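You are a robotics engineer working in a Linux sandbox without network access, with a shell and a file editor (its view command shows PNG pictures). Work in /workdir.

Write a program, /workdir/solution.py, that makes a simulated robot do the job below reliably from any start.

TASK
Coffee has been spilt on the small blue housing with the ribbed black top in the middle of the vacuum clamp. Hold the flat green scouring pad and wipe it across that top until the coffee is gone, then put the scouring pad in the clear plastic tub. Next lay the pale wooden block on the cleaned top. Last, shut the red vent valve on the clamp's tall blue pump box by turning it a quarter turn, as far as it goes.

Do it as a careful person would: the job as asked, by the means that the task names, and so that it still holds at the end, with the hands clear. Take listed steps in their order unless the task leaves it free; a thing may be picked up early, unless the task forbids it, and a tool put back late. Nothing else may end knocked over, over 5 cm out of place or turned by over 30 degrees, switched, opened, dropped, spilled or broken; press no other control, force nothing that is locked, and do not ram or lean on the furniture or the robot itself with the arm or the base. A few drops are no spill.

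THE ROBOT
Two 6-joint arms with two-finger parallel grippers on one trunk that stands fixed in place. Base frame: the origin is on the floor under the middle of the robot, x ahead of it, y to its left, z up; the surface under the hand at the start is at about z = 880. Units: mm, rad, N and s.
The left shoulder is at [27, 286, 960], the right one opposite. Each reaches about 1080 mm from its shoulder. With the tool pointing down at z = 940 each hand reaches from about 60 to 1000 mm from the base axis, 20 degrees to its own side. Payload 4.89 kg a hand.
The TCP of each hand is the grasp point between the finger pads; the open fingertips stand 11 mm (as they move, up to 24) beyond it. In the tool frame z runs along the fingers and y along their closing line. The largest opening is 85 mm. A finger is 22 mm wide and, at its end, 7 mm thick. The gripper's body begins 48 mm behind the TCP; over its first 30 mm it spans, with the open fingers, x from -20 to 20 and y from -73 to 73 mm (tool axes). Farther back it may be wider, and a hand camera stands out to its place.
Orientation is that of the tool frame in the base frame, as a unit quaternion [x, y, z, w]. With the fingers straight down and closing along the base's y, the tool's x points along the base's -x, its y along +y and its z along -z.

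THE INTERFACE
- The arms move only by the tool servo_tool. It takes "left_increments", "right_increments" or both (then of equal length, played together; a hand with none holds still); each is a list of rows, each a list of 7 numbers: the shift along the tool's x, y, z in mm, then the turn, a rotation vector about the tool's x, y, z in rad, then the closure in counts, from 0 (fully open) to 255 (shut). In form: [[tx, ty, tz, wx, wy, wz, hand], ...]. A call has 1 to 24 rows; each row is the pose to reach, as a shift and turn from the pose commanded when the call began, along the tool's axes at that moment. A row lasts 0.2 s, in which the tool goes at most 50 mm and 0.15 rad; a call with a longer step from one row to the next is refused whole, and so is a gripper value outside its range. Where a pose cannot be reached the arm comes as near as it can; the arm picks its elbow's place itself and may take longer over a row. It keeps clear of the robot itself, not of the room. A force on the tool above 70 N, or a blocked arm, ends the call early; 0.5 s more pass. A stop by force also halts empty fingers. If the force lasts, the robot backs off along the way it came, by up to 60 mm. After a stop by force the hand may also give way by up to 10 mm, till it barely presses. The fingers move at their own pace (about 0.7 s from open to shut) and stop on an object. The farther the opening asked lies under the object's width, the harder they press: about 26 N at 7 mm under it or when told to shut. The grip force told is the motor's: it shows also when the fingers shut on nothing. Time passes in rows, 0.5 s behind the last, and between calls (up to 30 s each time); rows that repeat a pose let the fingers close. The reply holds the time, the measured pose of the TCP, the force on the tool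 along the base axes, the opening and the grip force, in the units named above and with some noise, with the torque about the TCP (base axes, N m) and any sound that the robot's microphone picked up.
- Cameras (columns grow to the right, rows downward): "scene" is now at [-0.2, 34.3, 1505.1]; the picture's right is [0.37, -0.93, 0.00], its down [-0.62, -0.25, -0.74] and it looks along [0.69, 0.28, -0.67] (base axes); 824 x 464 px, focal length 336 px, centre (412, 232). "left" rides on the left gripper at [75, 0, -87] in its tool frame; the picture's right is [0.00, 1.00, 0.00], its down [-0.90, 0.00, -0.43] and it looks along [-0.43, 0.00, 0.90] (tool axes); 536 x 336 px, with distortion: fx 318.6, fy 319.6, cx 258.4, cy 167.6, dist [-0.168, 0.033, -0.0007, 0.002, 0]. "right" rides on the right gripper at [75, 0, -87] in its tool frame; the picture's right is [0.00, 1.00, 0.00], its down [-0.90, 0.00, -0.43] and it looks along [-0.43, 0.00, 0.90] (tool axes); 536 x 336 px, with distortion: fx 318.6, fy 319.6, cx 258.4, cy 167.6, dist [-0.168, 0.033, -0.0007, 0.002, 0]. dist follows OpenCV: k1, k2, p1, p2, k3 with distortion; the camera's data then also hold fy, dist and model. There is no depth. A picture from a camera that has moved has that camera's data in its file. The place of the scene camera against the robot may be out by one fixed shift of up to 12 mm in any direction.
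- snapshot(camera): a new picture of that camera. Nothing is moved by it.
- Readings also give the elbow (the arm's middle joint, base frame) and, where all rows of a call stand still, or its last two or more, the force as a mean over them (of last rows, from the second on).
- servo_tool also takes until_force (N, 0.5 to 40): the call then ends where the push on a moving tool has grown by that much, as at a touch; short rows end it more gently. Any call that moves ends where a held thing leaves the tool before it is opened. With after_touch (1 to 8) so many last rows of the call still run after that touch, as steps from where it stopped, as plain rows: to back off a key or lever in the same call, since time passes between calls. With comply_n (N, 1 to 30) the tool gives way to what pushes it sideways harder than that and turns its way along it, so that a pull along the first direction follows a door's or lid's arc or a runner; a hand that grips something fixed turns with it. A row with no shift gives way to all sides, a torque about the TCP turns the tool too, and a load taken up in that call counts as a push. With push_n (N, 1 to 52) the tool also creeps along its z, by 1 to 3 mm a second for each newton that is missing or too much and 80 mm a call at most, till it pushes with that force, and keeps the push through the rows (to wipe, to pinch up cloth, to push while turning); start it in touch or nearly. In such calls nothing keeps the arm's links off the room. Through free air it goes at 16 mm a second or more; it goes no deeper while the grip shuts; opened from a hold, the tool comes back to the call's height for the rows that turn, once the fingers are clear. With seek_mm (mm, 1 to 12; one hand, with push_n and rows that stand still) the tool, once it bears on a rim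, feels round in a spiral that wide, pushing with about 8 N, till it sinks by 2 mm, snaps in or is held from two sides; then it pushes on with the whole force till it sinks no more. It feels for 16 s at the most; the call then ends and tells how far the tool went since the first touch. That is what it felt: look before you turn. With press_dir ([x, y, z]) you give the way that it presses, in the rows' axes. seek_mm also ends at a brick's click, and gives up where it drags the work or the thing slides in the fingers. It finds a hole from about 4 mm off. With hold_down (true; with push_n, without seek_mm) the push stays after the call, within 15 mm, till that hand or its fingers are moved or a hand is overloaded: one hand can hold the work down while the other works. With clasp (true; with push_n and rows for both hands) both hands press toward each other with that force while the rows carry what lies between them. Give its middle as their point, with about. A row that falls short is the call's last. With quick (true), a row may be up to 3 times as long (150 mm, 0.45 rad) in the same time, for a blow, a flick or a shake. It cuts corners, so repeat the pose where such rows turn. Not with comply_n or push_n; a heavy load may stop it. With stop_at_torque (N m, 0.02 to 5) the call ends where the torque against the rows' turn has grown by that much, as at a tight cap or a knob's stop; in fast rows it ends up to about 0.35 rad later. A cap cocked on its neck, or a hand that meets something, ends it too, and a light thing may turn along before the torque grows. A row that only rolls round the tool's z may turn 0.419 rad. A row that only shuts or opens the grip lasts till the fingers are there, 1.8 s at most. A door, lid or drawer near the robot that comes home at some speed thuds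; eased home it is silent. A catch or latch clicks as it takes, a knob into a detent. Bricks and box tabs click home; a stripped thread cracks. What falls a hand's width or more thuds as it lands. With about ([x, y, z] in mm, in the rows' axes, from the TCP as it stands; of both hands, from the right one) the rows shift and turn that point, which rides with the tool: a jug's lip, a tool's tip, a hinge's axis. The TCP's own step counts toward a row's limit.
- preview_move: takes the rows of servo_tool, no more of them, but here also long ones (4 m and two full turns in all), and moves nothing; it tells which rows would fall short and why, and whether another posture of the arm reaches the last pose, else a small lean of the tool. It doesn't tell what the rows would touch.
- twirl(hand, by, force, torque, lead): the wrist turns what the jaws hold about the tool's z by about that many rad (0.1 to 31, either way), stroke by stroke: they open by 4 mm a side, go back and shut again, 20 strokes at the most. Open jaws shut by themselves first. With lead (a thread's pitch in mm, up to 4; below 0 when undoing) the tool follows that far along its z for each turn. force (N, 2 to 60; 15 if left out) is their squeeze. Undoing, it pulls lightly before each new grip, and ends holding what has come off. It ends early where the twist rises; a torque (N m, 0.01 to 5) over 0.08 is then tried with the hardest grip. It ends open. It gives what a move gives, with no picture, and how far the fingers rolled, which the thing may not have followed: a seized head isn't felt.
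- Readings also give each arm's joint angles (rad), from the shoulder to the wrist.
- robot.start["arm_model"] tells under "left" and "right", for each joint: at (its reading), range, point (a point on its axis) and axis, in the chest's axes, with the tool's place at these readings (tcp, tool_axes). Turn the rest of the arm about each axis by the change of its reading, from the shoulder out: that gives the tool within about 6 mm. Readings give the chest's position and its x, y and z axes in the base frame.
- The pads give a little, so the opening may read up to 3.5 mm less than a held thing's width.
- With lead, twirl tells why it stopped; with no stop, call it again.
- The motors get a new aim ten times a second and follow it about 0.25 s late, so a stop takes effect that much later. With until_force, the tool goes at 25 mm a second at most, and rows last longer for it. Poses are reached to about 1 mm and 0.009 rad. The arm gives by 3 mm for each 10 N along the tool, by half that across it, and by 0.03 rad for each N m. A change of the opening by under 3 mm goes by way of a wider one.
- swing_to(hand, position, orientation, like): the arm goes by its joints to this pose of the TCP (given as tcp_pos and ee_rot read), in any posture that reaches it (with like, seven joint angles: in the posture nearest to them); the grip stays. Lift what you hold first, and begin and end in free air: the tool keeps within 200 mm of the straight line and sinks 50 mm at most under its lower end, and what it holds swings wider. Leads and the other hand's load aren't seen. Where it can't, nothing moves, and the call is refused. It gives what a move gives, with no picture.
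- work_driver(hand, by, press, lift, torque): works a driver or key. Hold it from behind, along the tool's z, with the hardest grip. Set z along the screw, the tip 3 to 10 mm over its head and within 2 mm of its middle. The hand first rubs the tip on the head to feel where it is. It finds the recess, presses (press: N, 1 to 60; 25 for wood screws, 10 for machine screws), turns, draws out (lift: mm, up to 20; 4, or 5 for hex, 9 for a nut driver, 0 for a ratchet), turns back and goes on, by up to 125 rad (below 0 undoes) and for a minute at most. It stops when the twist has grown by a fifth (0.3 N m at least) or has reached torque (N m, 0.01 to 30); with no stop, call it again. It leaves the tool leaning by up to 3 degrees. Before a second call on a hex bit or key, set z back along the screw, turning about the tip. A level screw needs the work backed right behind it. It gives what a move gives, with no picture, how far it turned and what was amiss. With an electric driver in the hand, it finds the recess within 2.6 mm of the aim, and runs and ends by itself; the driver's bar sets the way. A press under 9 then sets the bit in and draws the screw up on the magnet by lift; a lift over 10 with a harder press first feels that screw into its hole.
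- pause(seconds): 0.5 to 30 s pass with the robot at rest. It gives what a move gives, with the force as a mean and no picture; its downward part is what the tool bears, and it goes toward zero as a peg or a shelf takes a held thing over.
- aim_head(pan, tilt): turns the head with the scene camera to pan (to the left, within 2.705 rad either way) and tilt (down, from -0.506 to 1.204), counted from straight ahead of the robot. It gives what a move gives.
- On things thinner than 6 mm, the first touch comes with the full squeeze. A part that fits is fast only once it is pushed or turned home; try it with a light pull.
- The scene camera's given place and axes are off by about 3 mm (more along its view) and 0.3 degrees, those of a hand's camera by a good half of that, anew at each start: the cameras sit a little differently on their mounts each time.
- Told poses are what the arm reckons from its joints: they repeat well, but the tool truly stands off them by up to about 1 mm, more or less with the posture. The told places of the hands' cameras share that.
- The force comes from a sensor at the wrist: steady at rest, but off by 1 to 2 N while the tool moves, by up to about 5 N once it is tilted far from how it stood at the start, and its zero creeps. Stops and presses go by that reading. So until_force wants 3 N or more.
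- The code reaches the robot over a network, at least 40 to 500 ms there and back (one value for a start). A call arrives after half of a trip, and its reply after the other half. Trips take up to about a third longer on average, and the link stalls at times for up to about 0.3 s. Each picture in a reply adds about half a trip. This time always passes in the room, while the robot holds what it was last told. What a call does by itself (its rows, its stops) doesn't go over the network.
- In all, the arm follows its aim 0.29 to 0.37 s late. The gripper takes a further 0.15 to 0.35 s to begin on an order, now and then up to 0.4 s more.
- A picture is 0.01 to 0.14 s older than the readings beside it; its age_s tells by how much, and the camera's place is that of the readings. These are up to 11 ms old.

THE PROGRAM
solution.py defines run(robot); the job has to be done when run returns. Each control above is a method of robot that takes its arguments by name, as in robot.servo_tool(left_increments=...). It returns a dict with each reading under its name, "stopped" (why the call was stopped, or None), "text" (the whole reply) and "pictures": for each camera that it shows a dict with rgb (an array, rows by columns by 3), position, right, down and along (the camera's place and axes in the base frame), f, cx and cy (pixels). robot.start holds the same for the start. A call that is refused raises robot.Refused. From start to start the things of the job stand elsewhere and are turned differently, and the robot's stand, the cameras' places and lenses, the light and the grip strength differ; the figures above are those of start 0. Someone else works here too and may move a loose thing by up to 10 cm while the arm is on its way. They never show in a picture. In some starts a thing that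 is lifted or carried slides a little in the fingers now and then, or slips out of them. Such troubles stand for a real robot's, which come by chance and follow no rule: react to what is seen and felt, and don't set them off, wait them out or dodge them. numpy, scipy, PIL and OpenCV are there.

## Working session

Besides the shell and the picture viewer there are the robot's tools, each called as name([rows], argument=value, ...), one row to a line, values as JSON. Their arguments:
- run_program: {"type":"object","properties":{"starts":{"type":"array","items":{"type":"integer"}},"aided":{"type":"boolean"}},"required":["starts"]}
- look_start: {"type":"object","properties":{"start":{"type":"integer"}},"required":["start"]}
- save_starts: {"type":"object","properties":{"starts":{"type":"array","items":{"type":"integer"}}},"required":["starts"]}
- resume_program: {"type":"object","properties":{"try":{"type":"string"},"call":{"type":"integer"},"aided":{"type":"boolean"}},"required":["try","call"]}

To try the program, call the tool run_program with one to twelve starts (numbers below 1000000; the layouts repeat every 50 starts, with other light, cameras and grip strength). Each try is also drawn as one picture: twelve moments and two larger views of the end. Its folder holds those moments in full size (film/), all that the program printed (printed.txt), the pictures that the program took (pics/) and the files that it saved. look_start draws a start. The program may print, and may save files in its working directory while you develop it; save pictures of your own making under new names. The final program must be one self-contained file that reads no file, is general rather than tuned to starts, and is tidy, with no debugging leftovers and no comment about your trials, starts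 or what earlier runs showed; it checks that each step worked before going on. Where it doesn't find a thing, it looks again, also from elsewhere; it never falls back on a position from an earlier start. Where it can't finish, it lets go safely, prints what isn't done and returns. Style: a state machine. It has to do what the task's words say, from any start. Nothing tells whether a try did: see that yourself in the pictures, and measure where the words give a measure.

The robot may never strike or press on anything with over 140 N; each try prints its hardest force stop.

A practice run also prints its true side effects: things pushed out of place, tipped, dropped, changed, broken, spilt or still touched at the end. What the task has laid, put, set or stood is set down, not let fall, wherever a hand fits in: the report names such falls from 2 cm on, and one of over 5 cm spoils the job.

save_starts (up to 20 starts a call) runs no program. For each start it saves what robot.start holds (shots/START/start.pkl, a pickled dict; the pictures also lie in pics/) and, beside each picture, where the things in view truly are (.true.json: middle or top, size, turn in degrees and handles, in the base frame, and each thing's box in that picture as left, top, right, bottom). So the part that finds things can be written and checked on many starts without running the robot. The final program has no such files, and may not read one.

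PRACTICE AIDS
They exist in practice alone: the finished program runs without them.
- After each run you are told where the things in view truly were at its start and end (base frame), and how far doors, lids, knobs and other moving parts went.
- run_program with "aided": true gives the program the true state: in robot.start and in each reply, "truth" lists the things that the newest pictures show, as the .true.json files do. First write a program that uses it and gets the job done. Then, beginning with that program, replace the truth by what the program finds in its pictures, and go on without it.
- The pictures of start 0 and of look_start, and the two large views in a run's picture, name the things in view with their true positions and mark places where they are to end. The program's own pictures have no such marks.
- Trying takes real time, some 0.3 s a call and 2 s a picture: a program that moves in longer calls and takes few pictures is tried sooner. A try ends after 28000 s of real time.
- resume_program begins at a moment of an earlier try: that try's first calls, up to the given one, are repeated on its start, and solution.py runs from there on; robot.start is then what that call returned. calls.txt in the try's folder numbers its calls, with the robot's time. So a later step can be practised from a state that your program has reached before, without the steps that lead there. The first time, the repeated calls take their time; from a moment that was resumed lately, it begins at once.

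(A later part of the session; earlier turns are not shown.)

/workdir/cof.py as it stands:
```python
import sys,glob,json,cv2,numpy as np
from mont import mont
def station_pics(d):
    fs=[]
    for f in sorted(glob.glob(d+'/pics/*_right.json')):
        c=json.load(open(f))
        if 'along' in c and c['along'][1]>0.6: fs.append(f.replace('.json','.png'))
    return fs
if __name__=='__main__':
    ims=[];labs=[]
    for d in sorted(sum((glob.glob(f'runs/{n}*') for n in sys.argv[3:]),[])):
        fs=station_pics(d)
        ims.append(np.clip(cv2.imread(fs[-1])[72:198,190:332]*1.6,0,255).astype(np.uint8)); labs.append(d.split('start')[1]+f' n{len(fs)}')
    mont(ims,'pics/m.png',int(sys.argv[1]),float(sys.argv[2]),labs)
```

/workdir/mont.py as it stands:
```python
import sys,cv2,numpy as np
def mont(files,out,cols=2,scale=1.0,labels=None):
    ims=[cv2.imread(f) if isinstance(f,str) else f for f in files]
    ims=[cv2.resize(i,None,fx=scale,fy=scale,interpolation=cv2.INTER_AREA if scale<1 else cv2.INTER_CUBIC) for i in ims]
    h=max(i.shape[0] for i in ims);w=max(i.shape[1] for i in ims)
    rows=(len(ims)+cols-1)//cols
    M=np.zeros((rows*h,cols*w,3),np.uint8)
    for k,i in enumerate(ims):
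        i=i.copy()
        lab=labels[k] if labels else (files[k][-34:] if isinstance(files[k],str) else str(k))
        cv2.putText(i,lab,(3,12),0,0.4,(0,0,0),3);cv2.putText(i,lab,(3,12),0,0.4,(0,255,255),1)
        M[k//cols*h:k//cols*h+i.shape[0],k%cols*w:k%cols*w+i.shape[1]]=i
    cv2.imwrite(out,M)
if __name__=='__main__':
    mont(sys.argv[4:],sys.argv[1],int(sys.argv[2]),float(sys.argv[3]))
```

View /workdir/pics/m.png

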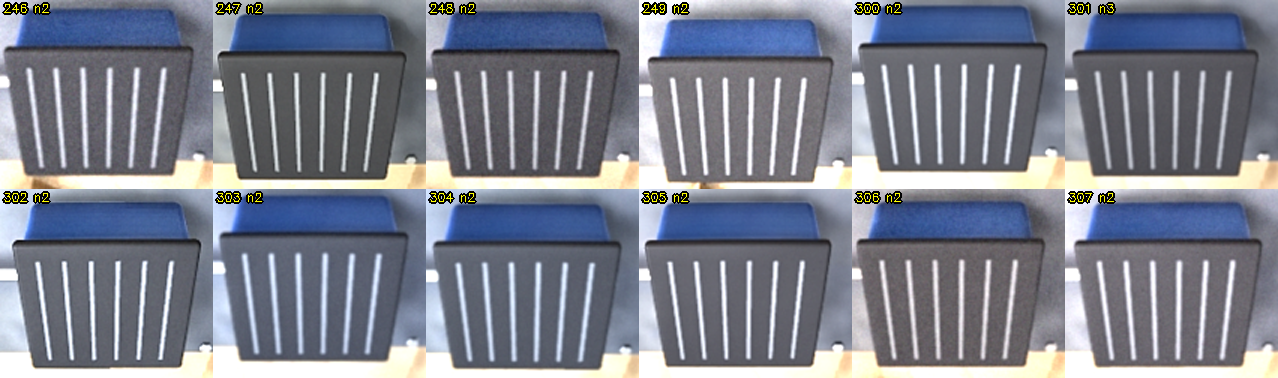

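View /workdir/runs/054_start307/film.png

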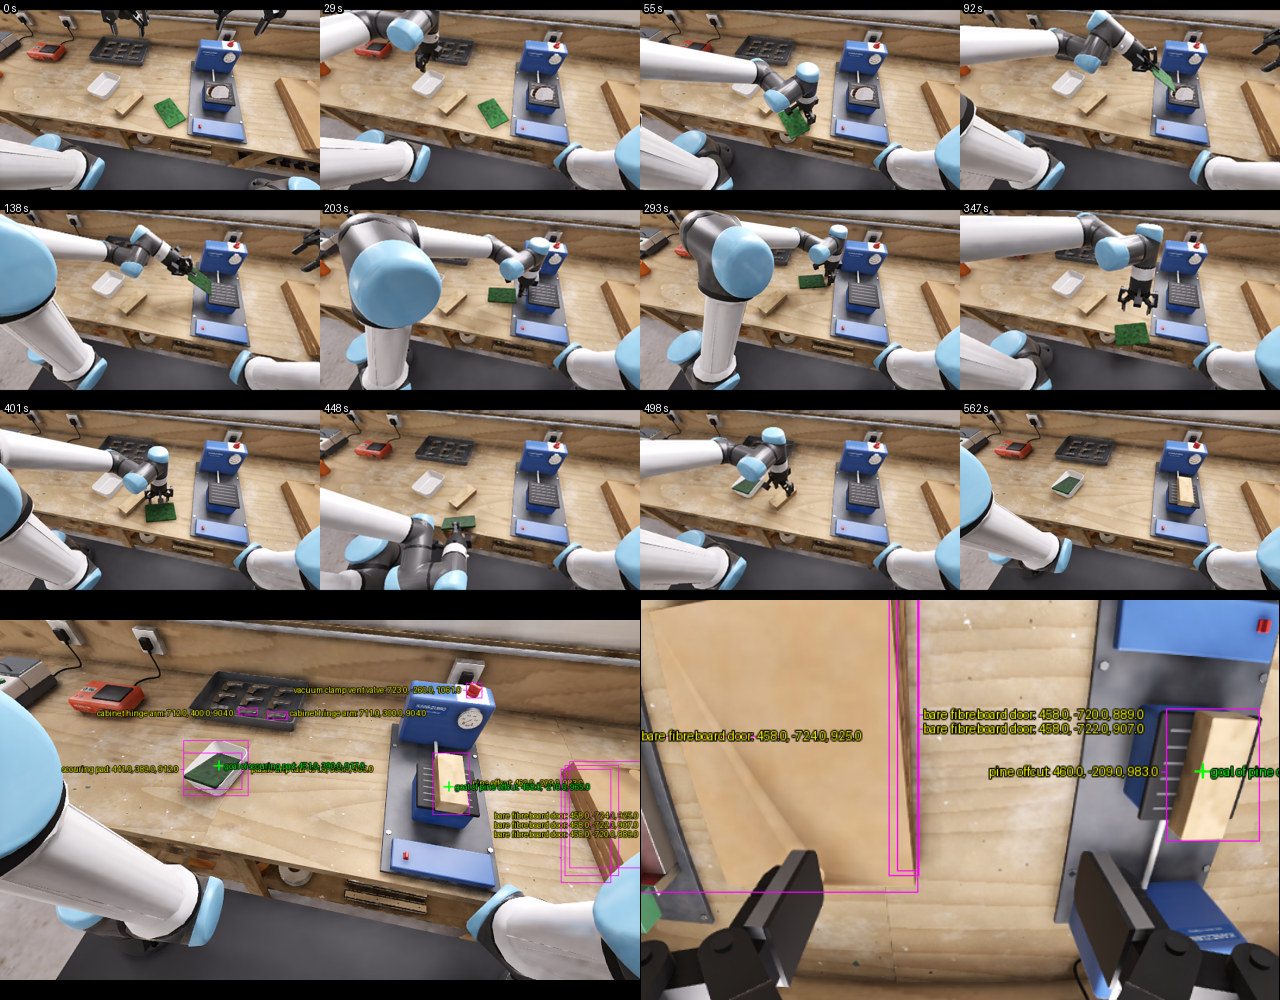

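run_program(starts=[308,309,310,311,312,313,314,315,316,317,318,319])

```text
start 308: the program ran to its end; ended at 313 s after 138 calls; force stops 0; side effects: none; picture: runs/055_start308/film.png
truly, at the start (base frame, mm): scouring pad middle [394.0, 156.0, 885.0], turned 57.0 degrees; plastic drip tub middle [645.0, 320.0, 905.0], turned 178.0 degrees; pine offcut middle [550.0, 66.0, 898.0], turned 65.0 degrees; vacuum clamp pod top [558.0, -160.0, 965.0], turned -90.0 degrees; vacuum clamp vent valve middle [823.0, -210.0, 1061.0], turned to 90.0 degrees (shut 0.0, open 90.0); vacuum clamp switch middle [383.0, -80.0, 916.0], slid to 0.0 (shut 0.0, open 14.0)
truly, at the end (base frame, mm): scouring pad middle [629.0, 321.0, 914.0], turned -2.0 degrees; plastic drip tub middle [648.0, 320.0, 905.0], turned 179.0 degrees; pine offcut middle [560.0, -160.0, 983.0], turned 180.0 degrees; vacuum clamp pod top [558.0, -160.0, 965.0], turned -90.0 degrees; vacuum clamp vent valve middle [823.0, -210.0, 1061.0], turned to -0.0 degrees (shut 0.0, open 90.0); bare fibreboard door middle [558.0, -674.0, 925.0], turned -88.0 degrees; bare fibreboard door middle [558.0, -672.0, 907.0], turned -89.0 degrees
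truly, parts that move: vacuum clamp vent valve turns from 0 (shut) to 90 (open) degrees: 90 at the start, -0 to 90 on the way, -0 at the end; vacuum clamp switch slides from 0 (shut) to 14 (open) mm: 0 at the start, 0 to 0 on the way, 0 at the end; cabinet hinge arm turns from 0 (shut) to 100 (open) degrees: -0 at the start, -0 to -0 on the way, -0 at the end; cabinet hinge arm turns from 0 (shut) to 100 (open) degrees: -0 at the start, -0 to -0 on the way, -0 at the end; cabinet hinge arm turns from 0 (shut) to 100 (open) degrees: -0 at the start, -0 to -0 on the way, -0 at the end; cabinet hinge arm turns from 0 (shut) to 100 (open) degrees: -0 at the start, -0 to -0 on the way, -0 at the end; cabinet hinge arm turns from 0 (shut) to 100 (open) degrees: -0 at the start, -0 to -0 on the way, -0 at the end; cabinet hinge arm turns from 0 (shut) to 100 (open) degrees: -0 at the start, -0 to -0 on the way, -0 at the end
lay_block: it slipped out of the left hand
The job is done.

start 309: the program ran to its end; ended at 352 s after 149 calls; force stops 0; side effects: none; picture: runs/055_start309/film.png
truly, at the start (base frame, mm): scouring pad middle [419.0, 343.0, 885.0], turned 83.0 degrees; plastic drip tub middle [669.0, 131.0, 905.0], turned 177.0 degrees; pine offcut middle [517.0, 88.0, 898.0], turned -84.0 degrees; vacuum clamp pod top [508.0, -210.0, 965.0], turned -90.0 degrees; vacuum clamp vent valve middle [773.0, -260.0, 1061.0], turned to 90.0 degrees (shut 0.0, open 90.0); vacuum clamp switch middle [333.0, -130.0, 916.0], slid to 0.0 (shut 0.0, open 14.0)
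truly, at the end (base frame, mm): scouring pad middle [675.0, 131.0, 912.0], turned 173.0 degrees; plastic drip tub middle [669.0, 135.0, 905.0], turned 176.0 degrees; pine offcut middle [508.0, -209.0, 983.0], turned 0.0 degrees; vacuum clamp pod top [508.0, -210.0, 965.0], turned -90.0 degrees; vacuum clamp vent valve middle [773.0, -260.0, 1061.0], turned to 0.0 degrees (shut 0.0, open 90.0); bare fibreboard door middle [508.0, -724.0, 925.0], turned -88.0 degrees; bare fibreboard door middle [508.0, -722.0, 907.0], turned -89.0 degrees
truly, parts that move: vacuum clamp vent valve turns from 0 (shut) to 90 (open) degrees: 90 at the start, -0 to 90 on the way, 0 at the end; vacuum clamp switch slides from 0 (shut) to 14 (open) mm: 0 at the start, 0 to 0 on the way, 0 at the end; cabinet hinge arm turns from 0 (shut) to 100 (open) degrees: -0 at the start, -0 to -0 on the way, -0 at the end; cabinet hinge arm turns from 0 (shut) to 100 (open) degrees: -0 at the start, -0 to -0 on the way, -0 at the end; cabinet hinge arm turns from 0 (shut) to 100 (open) degrees: -0 at the start, -0 to -0 on the way, -0 at the end; cabinet hinge arm turns from 0 (shut) to 100 (open) degrees: -0 at the start, -0 to -0 on the way, -0 at the end; cabinet hinge arm turns from 0 (shut) to 100 (open) degrees: -0 at the start, -0 to -0 on the way, -0 at the end; cabinet hinge arm turns from 0 (shut) to 100 (open) degrees: -0 at the start, -0 to -0 on the way, -0 at the end
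The job is done.

start 310: the program ran to its end; ended at 290 s after 128 calls; force stops 0; side effects: none; picture: runs/055_start310/film.png
truly, at the start (base frame, mm): scouring pad middle [412.0, 103.0, 885.0], turned -61.0 degrees; plastic drip tub middle [488.0, 481.0, 905.0], turned -65.0 degrees; pine offcut middle [773.0, 57.0, 898.0], turned 115.0 degrees; vacuum clamp pod top [558.0, -160.0, 965.0], turned -90.0 degrees; vacuum clamp vent valve middle [823.0, -210.0, 1061.0], turned to 90.0 degrees (shut 0.0, open 90.0); vacuum clamp switch middle [383.0, -80.0, 916.0], slid to 0.0 (shut 0.0, open 14.0)
truly, at the end (base frame, mm): scouring pad middle [486.0, 489.0, 912.0], turned -60.0 degrees; plastic drip tub middle [492.0, 484.0, 905.0], turned -63.0 degrees; pine offcut middle [557.0, -161.0, 983.0], turned 180.0 degrees; vacuum clamp pod top [558.0, -160.0, 965.0], turned -90.0 degrees; vacuum clamp vent valve middle [823.0, -210.0, 1061.0], turned to -0.0 degrees (shut 0.0, open 90.0); bare fibreboard door middle [558.0, -674.0, 925.0], turned -88.0 degrees; bare fibreboard door middle [558.0, -672.0, 907.0], turned -89.0 degrees
truly, parts that move: vacuum clamp vent valve turns from 0 (shut) to 90 (open) degrees: 90 at the start, 0 to 90 on the way, -0 at the end; vacuum clamp switch slides from 0 (shut) to 14 (open) mm: 0 at the start, 0 to 0 on the way, 0 at the end; cabinet hinge arm turns from 0 (shut) to 100 (open) degrees: -0 at the start, -0 to -0 on the way, -0 at the end; cabinet hinge arm turns from 0 (shut) to 100 (open) degrees: -0 at the start, -0 to -0 on the way, -0 at the end; cabinet hinge arm turns from 0 (shut) to 100 (open) degrees: -0 at the start, -0 to -0 on the way, -0 at the end; cabinet hinge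 arm turns from 0 (shut) to 100 (open) degrees: -0 at the start, -0 to -0 on the way, -0 at the end; cabinet hinge arm turns from 0 (shut) to 100 (open) degrees: -0 at the start, -0 to -0 on the way, -0 at the end; cabinet hinge arm turns from 0 (shut) to 100 (open) degrees: -0 at the start, -0 to -0 on the way, -0 at the end
The job is done.

start 311: the program ran to its end; ended at 310 s after 144 calls; force stops 0; side effects: none; picture: runs/055_start311/film.png
truly, at the start (base frame, mm): scouring pad middle [346.0, 114.0, 885.0], turned -35.0 degrees; plastic drip tub middle [533.0, 530.0, 905.0], turned 20.0 degrees; pine offcut middle [527.0, 117.0, 898.0], turned 114.0 degrees; vacuum clamp pod top [508.0, -210.0, 965.0], turned -90.0 degrees; vacuum clamp vent valve middle [773.0, -260.0, 1061.0], turned to 90.0 degrees (shut 0.0, open 90.0); vacuum clamp switch middle [333.0, -130.0, 916.0], slid to 0.0 (shut 0.0, open 14.0)
truly, at the end (base frame, mm): scouring pad middle [534.0, 534.0, 907.0], turned 20.0 degrees; plastic drip tub middle [532.0, 533.0, 905.0], turned 20.0 degrees; pine offcut middle [507.0, -209.0, 983.0], turned 180.0 degrees; vacuum clamp pod top [508.0, -210.0, 965.0], turned -90.0 degrees; vacuum clamp vent valve middle [773.0, -260.0, 1061.0], turned to -0.0 degrees (shut 0.0, open 90.0); bare fibreboard door middle [508.0, -724.0, 925.0], turned -88.0 degrees; bare fibreboard door middle [508.0, -722.0, 907.0], turned -89.0 degrees
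truly, parts that move: vacuum clamp vent valve turns from 0 (shut) to 90 (open) degrees: 90 at the start, -0 to 90 on the way, -0 at the end; vacuum clamp switch slides from 0 (shut) to 14 (open) mm: 0 at the start, 0 to 0 on the way, 0 at the end; cabinet hinge arm turns from 0 (shut) to 100 (open) degrees: -0 at the start, -0 to -0 on the way, -0 at the end; cabinet hinge arm turns from 0 (shut) to 100 (open) degrees: -0 at the start, -0 to -0 on the way, -0 at the end; cabinet hinge arm turns from 0 (shut) to 100 (open) degrees: -0 at the start, -0 to -0 on the way, -0 at the end; cabinet hinge arm turns from 0 (shut) to 100 (open) degrees: -0 at the start, -0 to -0 on the way, -0 at the end; cabinet hinge arm turns from 0 (shut) to 100 (open) degrees: -0 at the start, -0 to -0 on the way, -0 at the end; cabinet hinge arm turns from 0 (shut) to 100 (open) degrees: -0 at the start, -0 to -0 on the way, -0 at the end
The job is done.

start 312: the program ran to its end; ended at 305 s after 146 calls; force stops 0; side effects: none; picture: runs/055_start312/film.png
truly, at the start (base frame, mm): scouring pad middle [391.0, 111.0, 885.0], turned -103.0 degrees; plastic drip tub middle [426.0, 315.0, 905.0], turned -159.0 degrees; pine offcut middle [790.0, -76.0, 898.0], turned -5.0 degrees; vacuum clamp pod top [458.0, -260.0, 965.0], turned -90.0 degrees; vacuum clamp vent valve middle [723.0, -310.0, 1061.0], turned to 90.0 degrees (shut 0.0, open 90.0); vacuum clamp switch middle [283.0, -180.0, 916.0], slid to 0.0 (shut 0.0, open 14.0)
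truly, at the end (base frame, mm): scouring pad middle [418.0, 312.0, 912.0], turned 24.0 degrees; plastic drip tub middle [425.0, 318.0, 905.0], turned -158.0 degrees; pine offcut middle [458.0, -260.0, 983.0], turned 0.0 degrees; vacuum clamp pod top [458.0, -260.0, 965.0], turned -90.0 degrees; vacuum clamp vent valve middle [723.0, -310.0, 1061.0], turned to -0.0 degrees (shut 0.0, open 90.0); cabinet hinge arm middle [712.0, 350.0, 904.0], turned to -0.0 degrees (shut 0.0, open 100.0); bare fibreboard door middle [458.0, -774.0, 925.0], turned -88.0 degrees; cabinet hinge arm middle [711.0, 250.0, 904.0], turned to -0.0 degrees (shut 0.0, open 100.0)
truly, parts that move: vacuum clamp vent valve turns from 0 (shut) to 90 (open) degrees: 90 at the start, -0 to 90 on the way, -0 at the end; vacuum clamp switch slides from 0 (shut) to 14 (open) mm: 0 at the start, 0 to 0 on the way, 0 at the end; cabinet hinge arm turns from 0 (shut) to 100 (open) degrees: -0 at the start, -0 to -0 on the way, -0 at the end; cabinet hinge arm turns from 0 (shut) to 100 (open) degrees: -0 at the start, -0 to -0 on the way, -0 at the end; cabinet hinge arm turns from 0 (shut) to 100 (open) degrees: -0 at the start, -0 to -0 on the way, -0 at the end; cabinet hinge arm turns from 0 (shut) to 100 (open) degrees: -0 at the start, -0 to -0 on the way, -0 at the end; cabinet hinge arm turns from 0 (shut) to 100 (open) degrees: -0 at the start, -0 to -0 on the way, -0 at the end; cabinet hinge arm turns from 0 (shut) to 100 (open) degrees: -0 at the start, -0 to -0 on the way, -0 at the end
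The job is done.

start 313: the program ran to its end; ended at 423 s after 167 calls; force stops 0; side effects: none; picture: runs/055_start313/film.png
truly, at the start (base frame, mm): scouring pad middle [353.0, 120.0, 885.0], turned -28.0 degrees; plastic drip tub middle [434.0, 543.0, 905.0], turned 22.0 degrees; pine offcut middle [659.0, 100.0, 898.0], turned -45.0 degrees; vacuum clamp pod top [458.0, -210.0, 965.0], turned -90.0 degrees; vacuum clamp vent valve middle [723.0, -260.0, 1061.0], turned to 90.0 degrees (shut 0.0, open 90.0); vacuum clamp switch middle [283.0, -130.0, 916.0], slid to 0.0 (shut 0.0, open 14.0)
truly, at the end (base frame, mm): scouring pad middle [427.0, 540.0, 912.0], turned 25.0 degrees; plastic drip tub middle [432.0, 546.0, 905.0], turned 22.0 degrees; pine offcut middle [457.0, -211.0, 983.0], turned 0.0 degrees; vacuum clamp pod top [458.0, -210.0, 965.0], turned -90.0 degrees; vacuum clamp vent valve middle [723.0, -260.0, 1061.0], turned to -0.0 degrees (shut 0.0, open 90.0); bare fibreboard door middle [458.0, -724.0, 925.0], turned -88.0 degrees; bare fibreboard door middle [458.0, -722.0, 907.0], turned -89.0 degrees; cabinet hinge arm middle [712.0, 299.0, 904.0], turned to -0.0 degrees (shut 0.0, open 100.0); cabinet hinge arm middle [712.0, 400.0, 904.0], turned to -0.0 degrees (shut 0.0, open 100.0); bare fibreboard door middle [458.0, -720.0, 889.0], turned -90.0 degrees; cabinet hinge middle [711.0, 334.0, 891.0], turned -90.0 degrees
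truly, parts that move: vacuum clamp vent valve turns from 0 (shut) to 90 (open) degrees: 90 at the start, -0 to 90 on the way, -0 at the end; vacuum clamp switch slides from 0 (shut) to 14 (open) mm: 0 at the start, 0 to 0 on the way, 0 at the end; cabinet hinge arm turns from 0 (shut) to 100 (open) degrees: -0 at the start, -0 to -0 on the way, -0 at the end; cabinet hinge arm turns from 0 (shut) to 100 (open) degrees: -0 at the start, -0 to -0 on the way, -0 at the end; cabinet hinge arm turns from 0 (shut) to 100 (open) degrees: -0 at the start, -0 to -0 on the way, -0 at the end; cabinet hinge arm turns from 0 (shut) to 100 (open) degrees: -0 at the start, -0 to -0 on the way, -0 at the end; cabinet hinge arm turns from 0 (shut) to 100 (open) degrees: -0 at the start, -0 to -0 on the way, -0 at the end; cabinet hinge arm turns from 0 (shut) to 100 (open) degrees: -0 at the start, -0 to -0 on the way, -0 at the end
lay_block: it slipped out of the left hand
take_block: the fingers came down on something at the block
The job is done.

start 314: the program ran to its end; ended at 284 s after 131 calls; force stops 0; side effects: none; picture: runs/055_start314/film.png
truly, at the start (base frame, mm): scouring pad middle [360.0, 191.0, 885.0], turned 74.0 degrees; plastic drip tub middle [371.0, 413.0, 905.0], turned -74.0 degrees; pine offcut middle [543.0, 212.0, 898.0], turned 21.0 degrees; vacuum clamp pod top [458.0, -160.0, 965.0], turned -90.0 degrees; vacuum clamp vent valve middle [723.0, -210.0, 1061.0], turned to 90.0 degrees (shut 0.0, open 90.0); vacuum clamp switch middle [283.0, -80.0, 916.0], slid to 0.0 (shut 0.0, open 14.0)
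truly, at the end (base frame, mm): scouring pad middle [378.0, 400.0, 913.0], turned 106.0 degrees; plastic drip tub middle [372.0, 417.0, 905.0], turned -75.0 degrees; pine offcut middle [458.0, -160.0, 983.0], turned 0.0 degrees; vacuum clamp pod top [458.0, -160.0, 965.0], turned -90.0 degrees; vacuum clamp vent valve middle [723.0, -210.0, 1061.0], turned to -0.0 degrees (shut 0.0, open 90.0); bare fibreboard door middle [458.0, -674.0, 925.0], turned -88.0 degrees; bare fibreboard door middle [458.0, -672.0, 907.0], turned -89.0 degrees; bare fibreboard door middle [458.0, -670.0, 889.0], turned -90.0 degrees; cabinet hinge arm middle [712.0, 349.0, 904.0], turned to -0.0 degrees (shut 0.0, open 100.0)
truly, parts that move: vacuum clamp vent valve turns from 0 (shut) to 90 (open) degrees: 90 at the start, -0 to 90 on the way, -0 at the end; vacuum clamp switch slides from 0 (shut) to 14 (open) mm: 0 at the start, 0 to 0 on the way, 0 at the end; cabinet hinge arm turns from 0 (shut) to 100 (open) degrees: -0 at the start, -0 to -0 on the way, -0 at the end; cabinet hinge arm turns from 0 (shut) to 100 (open) degrees: -0 at the start, -0 to -0 on the way, -0 at the end; cabinet hinge arm turns from 0 (shut) to 100 (open) degrees: -0 at the start, -0 to -0 on the way, -0 at the end; cabinet hinge arm turns from 0 (shut) to 100 (open) degrees: -0 at the start, -0 to -0 on the way, -0 at the end; cabinet hinge arm turns from 0 (shut) to 100 (open) degrees: -0 at the start, -0 to -0 on the way, -0 at the end; cabinet hinge arm turns from 0 (shut) to 100 (open) degrees: -0 at the start, -0 to -0 on the way, -0 at the end
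The job is done.

start 315: the program ran to its end; ended at 293 s after 128 calls; force stops 0; side effects: none; picture: runs/055_start315/film.png
truly, at the start (base frame, mm): scouring pad middle [393.0, 240.0, 885.0], turned -26.0 degrees; plastic drip tub middle [512.0, 436.0, 905.0], turned 0.0 degrees; pine offcut middle [651.0, 49.0, 898.0], turned -7.0 degrees; vacuum clamp pod top [558.0, -210.0, 965.0], turned -90.0 degrees; vacuum clamp vent valve middle [823.0, -260.0, 1061.0], turned to 90.0 degrees (shut 0.0, open 90.0); vacuum clamp switch middle [383.0, -130.0, 916.0], slid to 0.0 (shut 0.0, open 14.0)
truly, at the end (base frame, mm): scouring pad middle [504.0, 438.0, 912.0], turned 4.0 degrees; plastic drip tub middle [512.0, 441.0, 905.0], turned 1.0 degrees; pine offcut middle [559.0, -210.0, 983.0], turned 0.0 degrees; vacuum clamp pod top [558.0, -210.0, 965.0], turned -90.0 degrees; vacuum clamp vent valve middle [823.0, -260.0, 1061.0], turned to -0.0 degrees (shut 0.0, open 90.0); bare fibreboard door middle [558.0, -724.0, 925.0], turned -88.0 degrees
truly, parts that move: vacuum clamp vent valve turns from 0 (shut) to 90 (open) degrees: 90 at the start, -0 to 90 on the way, -0 at the end; vacuum clamp switch slides from 0 (shut) to 14 (open) mm: 0 at the start, 0 to 0 on the way, 0 at the end; cabinet hinge arm turns from 0 (shut) to 100 (open) degrees: -0 at the start, -0 to -0 on the way, -0 at the end; cabinet hinge arm turns from 0 (shut) to 100 (open) degrees: -0 at the start, -0 to -0 on the way, -0 at the end; cabinet hinge arm turns from 0 (shut) to 100 (open) degrees: -0 at the start, -0 to -0 on the way, -0 at the end; cabinet hinge arm turns from 0 (shut) to 100 (open) degrees: -0 at the start, -0 to -0 on the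 way, -0 at the end; cabinet hinge arm turns from 0 (shut) to 100 (open) degrees: -0 at the start, -0 to -0 on the way, -0 at the end; cabinet hinge arm turns from 0 (shut) to 100 (open) degrees: -0 at the start, -0 to -0 on the way, -0 at the end
The job is done.

start 316: the program ran to its end; ended at 266 s after 128 calls; force stops 0; side effects: none; picture: runs/055_start316/film.png
truly, at the start (base frame, mm): scouring pad middle [396.0, 33.0, 885.0], turned -87.0 degrees; plastic drip tub middle [408.0, 398.0, 905.0], turned 68.0 degrees; pine offcut middle [615.0, 144.0, 898.0], turned -151.0 degrees; vacuum clamp pod top [558.0, -210.0, 965.0], turned -90.0 degrees; vacuum clamp vent valve middle [823.0, -260.0, 1061.0], turned to 90.0 degrees (shut 0.0, open 90.0); vacuum clamp switch middle [383.0, -130.0, 916.0], slid to 0.0 (shut 0.0, open 14.0)
truly, at the end (base frame, mm): scouring pad middle [404.0, 389.0, 912.0], turned 72.0 degrees; plastic drip tub middle [405.0, 400.0, 905.0], turned 69.0 degrees; pine offcut middle [558.0, -210.0, 983.0], turned 180.0 degrees; vacuum clamp pod top [558.0, -210.0, 965.0], turned -90.0 degrees; vacuum clamp vent valve middle [823.0, -260.0, 1061.0], turned to -0.0 degrees (shut 0.0, open 90.0); bare fibreboard door middle [558.0, -724.0, 925.0], turned -88.0 degrees
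truly, parts that move: vacuum clamp vent valve turns from 0 (shut) to 90 (open) degrees: 90 at the start, -0 to 90 on the way, -0 at the end; vacuum clamp switch slides from 0 (shut) to 14 (open) mm: 0 at the start, 0 to 0 on the way, 0 at the end; cabinet hinge arm turns from 0 (shut) to 100 (open) degrees: -0 at the start, -0 to -0 on the way, -0 at the end; cabinet hinge arm turns from 0 (shut) to 100 (open) degrees: -0 at the start, -0 to -0 on the way, -0 at the end; cabinet hinge arm turns from 0 (shut) to 100 (open) degrees: -0 at the start, -0 to -0 on the way, -0 at the end; cabinet hinge arm turns from 0 (shut) to 100 (open) degrees: -0 at the start, -0 to -0 on the way, -0 at the end; cabinet hinge arm turns from 0 (shut) to 100 (open) degrees: -0 at the start, -0 to -0 on the way, -0 at the end; cabinet hinge arm turns from 0 (shut) to 100 (open) degrees: -0 at the start, -0 to -0 on the way, -0 at the end
The job is done.

start 317: the program ran to its end; ended at 284 s after 141 calls; force stops 0; side effects: none; picture: runs/055_start317/film.png
truly, at the start (base frame, mm): scouring pad middle [270.0, 92.0, 885.0], turned 90.0 degrees; plastic drip tub middle [495.0, 362.0, 905.0], turned -11.0 degrees; pine offcut middle [431.0, 110.0, 898.0], turned 51.0 degrees; vacuum clamp pod top [458.0, -260.0, 965.0], turned -90.0 degrees; vacuum clamp vent valve middle [723.0, -310.0, 1061.0], turned to 90.0 degrees (shut 0.0, open 90.0); vacuum clamp switch middle [283.0, -180.0, 916.0], slid to 0.0 (shut 0.0, open 14.0)
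truly, at the end (base frame, mm): scouring pad middle [505.0, 361.0, 912.0], turned 165.0 degrees; plastic drip tub middle [496.0, 366.0, 905.0], turned -12.0 degrees; pine offcut middle [459.0, -260.0, 983.0], turned 0.0 degrees; vacuum clamp pod top [458.0, -260.0, 965.0], turned -90.0 degrees; vacuum clamp vent valve middle [723.0, -310.0, 1061.0], turned to -0.0 degrees (shut 0.0, open 90.0); cabinet hinge arm middle [712.0, 350.0, 904.0], turned to -0.0 degrees (shut 0.0, open 100.0); bare fibreboard door middle [458.0, -774.0, 925.0], turned -88.0 degrees; cabinet hinge arm middle [712.0, 249.0, 904.0], turned to -0.0 degrees (shut 0.0, open 100.0)
truly, parts that move: vacuum clamp vent valve turns from 0 (shut) to 90 (open) degrees: 90 at the start, -0 to 90 on the way, -0 at the end; vacuum clamp switch slides from 0 (shut) to 14 (open) mm: 0 at the start, 0 to 0 on the way, 0 at the end; cabinet hinge arm turns from 0 (shut) to 100 (open) degrees: -0 at the start, -0 to -0 on the way, -0 at the end; cabinet hinge arm turns from 0 (shut) to 100 (open) degrees: -0 at the start, -0 to -0 on the way, -0 at the end; cabinet hinge arm turns from 0 (shut) to 100 (open) degrees: -0 at the start, -0 to -0 on the way, -0 at the end; cabinet hinge arm turns from 0 (shut) to 100 (open) degrees: -0 at the start, -0 to -0 on the way, -0 at the end; cabinet hinge arm turns from 0 (shut) to 100 (open) degrees: -0 at the start, -0 to -0 on the way, -0 at the end; cabinet hinge arm turns from 0 (shut) to 100 (open) degrees: -0 at the start, -0 to -0 on the way, -0 at the end
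lay_block: it slipped out of the left hand
The job is done.

start 318: the program ran to its end; ended at 440 s after 208 calls; force stops 0; side effects: none; picture: runs/055_start318/film.png
truly, at the start (base frame, mm): scouring pad middle [475.0, 64.0, 885.0], turned 178.0 degrees; plastic drip tub middle [520.0, 557.0, 905.0], turned 8.0 degrees; pine offcut middle [491.0, 284.0, 898.0], turned -3.0 degrees; vacuum clamp pod top [508.0, -210.0, 965.0], turned -90.0 degrees; vacuum clamp vent valve middle [773.0, -260.0, 1061.0], turned to 90.0 degrees (shut 0.0, open 90.0); vacuum clamp switch middle [333.0, -130.0, 916.0], slid to 0.0 (shut 0.0, open 14.0)
truly, at the end (base frame, mm): scouring pad middle [528.0, 557.0, 912.0], turned -175.0 degrees; plastic drip tub middle [521.0, 559.0, 905.0], turned 8.0 degrees; pine offcut middle [506.0, -211.0, 983.0], turned 0.0 degrees; vacuum clamp pod top [508.0, -210.0, 965.0], turned -90.0 degrees; vacuum clamp vent valve middle [773.0, -260.0, 1061.0], turned to -0.0 degrees (shut 0.0, open 90.0); bare fibreboard door middle [508.0, -724.0, 925.0], turned -88.0 degrees; bare fibreboard door middle [508.0, -722.0, 907.0], turned -89.0 degrees
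truly, parts that move: vacuum clamp vent valve turns from 0 (shut) to 90 (open) degrees: 90 at the start, -0 to 90 on the way, -0 at the end; vacuum clamp switch slides from 0 (shut) to 14 (open) mm: 0 at the start, 0 to 0 on the way, 0 at the end; cabinet hinge arm turns from 0 (shut) to 100 (open) degrees: -0 at the start, -0 to -0 on the way, -0 at the end; cabinet hinge arm turns from 0 (shut) to 100 (open) degrees: -0 at the start, -0 to -0 on the way, -0 at the end; cabinet hinge arm turns from 0 (shut) to 100 (open) degrees: -0 at the start, -0 to -0 on the way, -0 at the end; cabinet hinge arm turns from 0 (shut) to 100 (open) degrees: -0 at the start, -0 to -0 on the way, -0 at the end; cabinet hinge arm turns from 0 (shut) to 100 (open) degrees: -0 at the start, -0 to -0 on the way, -0 at the end; cabinet hinge arm turns from 0 (shut) to 100 (open) degrees: -0 at the start, -0 to -0 on the way, -0 at the end
stow_pad: it slipped out of the left hand
The job is done.

start 319: the program ran to its end; ended at 290 s after 131 calls; force stops 0; side effects: none; picture: runs/055_start319/film.png
truly, at the start (base frame, mm): scouring pad middle [399.0, 164.0, 885.0], turned 34.0 degrees; plastic drip tub middle [492.0, 574.0, 905.0], turned 114.0 degrees; pine offcut middle [660.0, 37.0, 898.0], turned -14.0 degrees; vacuum clamp pod top [558.0, -210.0, 965.0], turned -90.0 degrees; vacuum clamp vent valve middle [823.0, -260.0, 1061.0], turned to 90.0 degrees (shut 0.0, open 90.0); vacuum clamp switch middle [383.0, -130.0, 916.0], slid to 0.0 (shut 0.0, open 14.0)
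truly, at the end (base frame, mm): scouring pad middle [501.0, 559.0, 914.0], turned 115.0 degrees; plastic drip tub middle [491.0, 576.0, 905.0], turned 114.0 degrees; pine offcut middle [559.0, -209.0, 983.0], turned 0.0 degrees; vacuum clamp pod top [558.0, -210.0, 965.0], turned -90.0 degrees; vacuum clamp vent valve middle [823.0, -260.0, 1061.0], turned to -0.0 degrees (shut 0.0, open 90.0); bare fibreboard door middle [558.0, -724.0, 925.0], turned -88.0 degrees
truly, parts that move: vacuum clamp vent valve turns from 0 (shut) to 90 (open) degrees: 90 at the start, -0 to 90 on the way, -0 at the end; vacuum clamp switch slides from 0 (shut) to 14 (open) mm: 0 at the start, 0 to 0 on the way, 0 at the end; cabinet hinge arm turns from 0 (shut) to 100 (open) degrees: -0 at the start, -0 to -0 on the way, -0 at the end; cabinet hinge arm turns from 0 (shut) to 100 (open) degrees: -0 at the start, -0 to -0 on the way, -0 at the end; cabinet hinge arm turns from 0 (shut) to 100 (open) degrees: -0 at the start, -0 to -0 on the way, -0 at the end; cabinet hinge arm turns from 0 (shut) to 100 (open) degrees: -0 at the start, -0 to -0 on the way, -0 at the end; cabinet hinge arm turns from 0 (shut) to 100 (open) degrees: -0 at the start, -0 to -0 on the way, -0 at the end; cabinet hinge arm turns from 0 (shut) to 100 (open) degrees: -0 at the start, -0 to -0 on the way, -0 at the end
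The job is done.
```

```bash
cd /workdir && cmp solution.py final.py && echo same && python3 cof.py 6 1.5 055; ls pics/m.png; ls -d */ | head -30
```

```text
same
pics/m.png
__pycache__/
pics/
runs/
shots/
src/
src_v1/
src_v2/
src_v3/
src_v4/
src_v5/
src_v6/
src_v7/
src_v8/
src_v9/
start0/
```

View /workdir/pics/m.png

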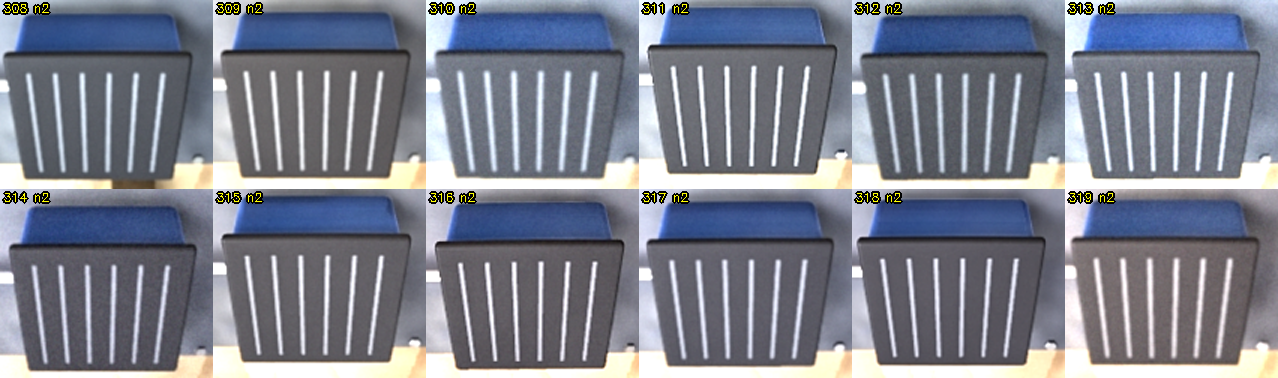

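```bash
cd /workdir && cat cof.py; ls runs | tail -15
```

```text
import sys,glob,json,cv2,numpy as np
from mont import mont
def station_pics(d):
    fs=[]
    for f in sorted(glob.glob(d+'/pics/*_right.json')):
        c=json.load(open(f))
        if 'along' in c and c['along'][1]>0.6: fs.append(f.replace('.json','.png'))
    return fs
if __name__=='__main__':
    ims=[];labs=[]
    for d in sorted(sum((glob.glob(f'runs/{n}*') for n in sys.argv[3:]),[])):
        fs=station_pics(d)
        ims.append(np.clip(cv2.imread(fs[-1])[72:198,190:332]*1.6,0,255).astype(np.uint8)); labs.append(d.split('start')[1]+f' n{len(fs)}')
    mont(ims,'pics/m.png',int(sys.argv[1]),float(sys.argv[2]),labs)
054_start305
054_start306
054_start307
055_start308
055_start309
055_start310
055_start311
055_start312
055_start313
055_start314
055_start315
055_start316
055_start317
055_start318
055_start319
```

```bash
cd /workdir && python3 -c "
import cv2,numpy as np
from cof import station_pics
fs=station_pics('runs/055_start308'); print(fs)
ims=[cv2.resize(cv2.imread(f),None,fx=1.5,fy=1.5) for f in fs]
cv2.imwrite('pics/m308.png',np.hstack(ims))
"; cat runs/055_start308/printed.txt; echo ----; cat runs/054_start301/printed.txt; ls runs/055_start308
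```

```text
['runs/055_start308/pics/065_right.png', 'runs/055_start308/pics/101_right.png']
lay_block: it slipped out of the left hand
The job is done.
----
The job is done.
calls.txt
film
film.png
pics
printed.txt
solution.py
```

View /workdir/pics/m308.png

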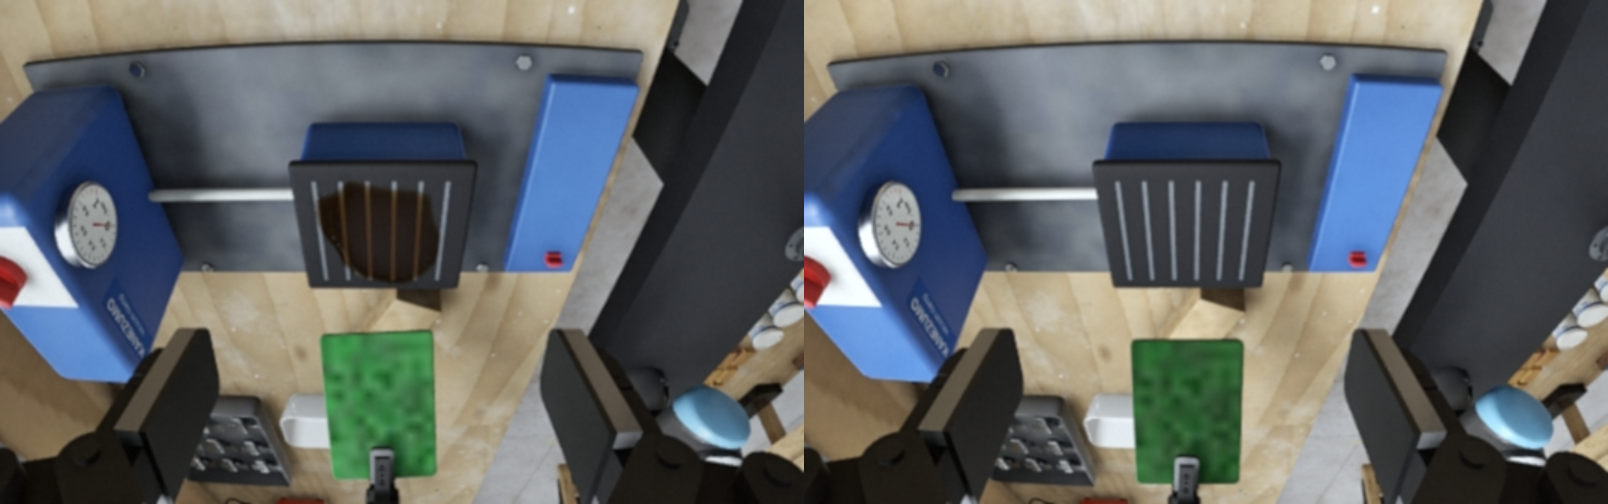

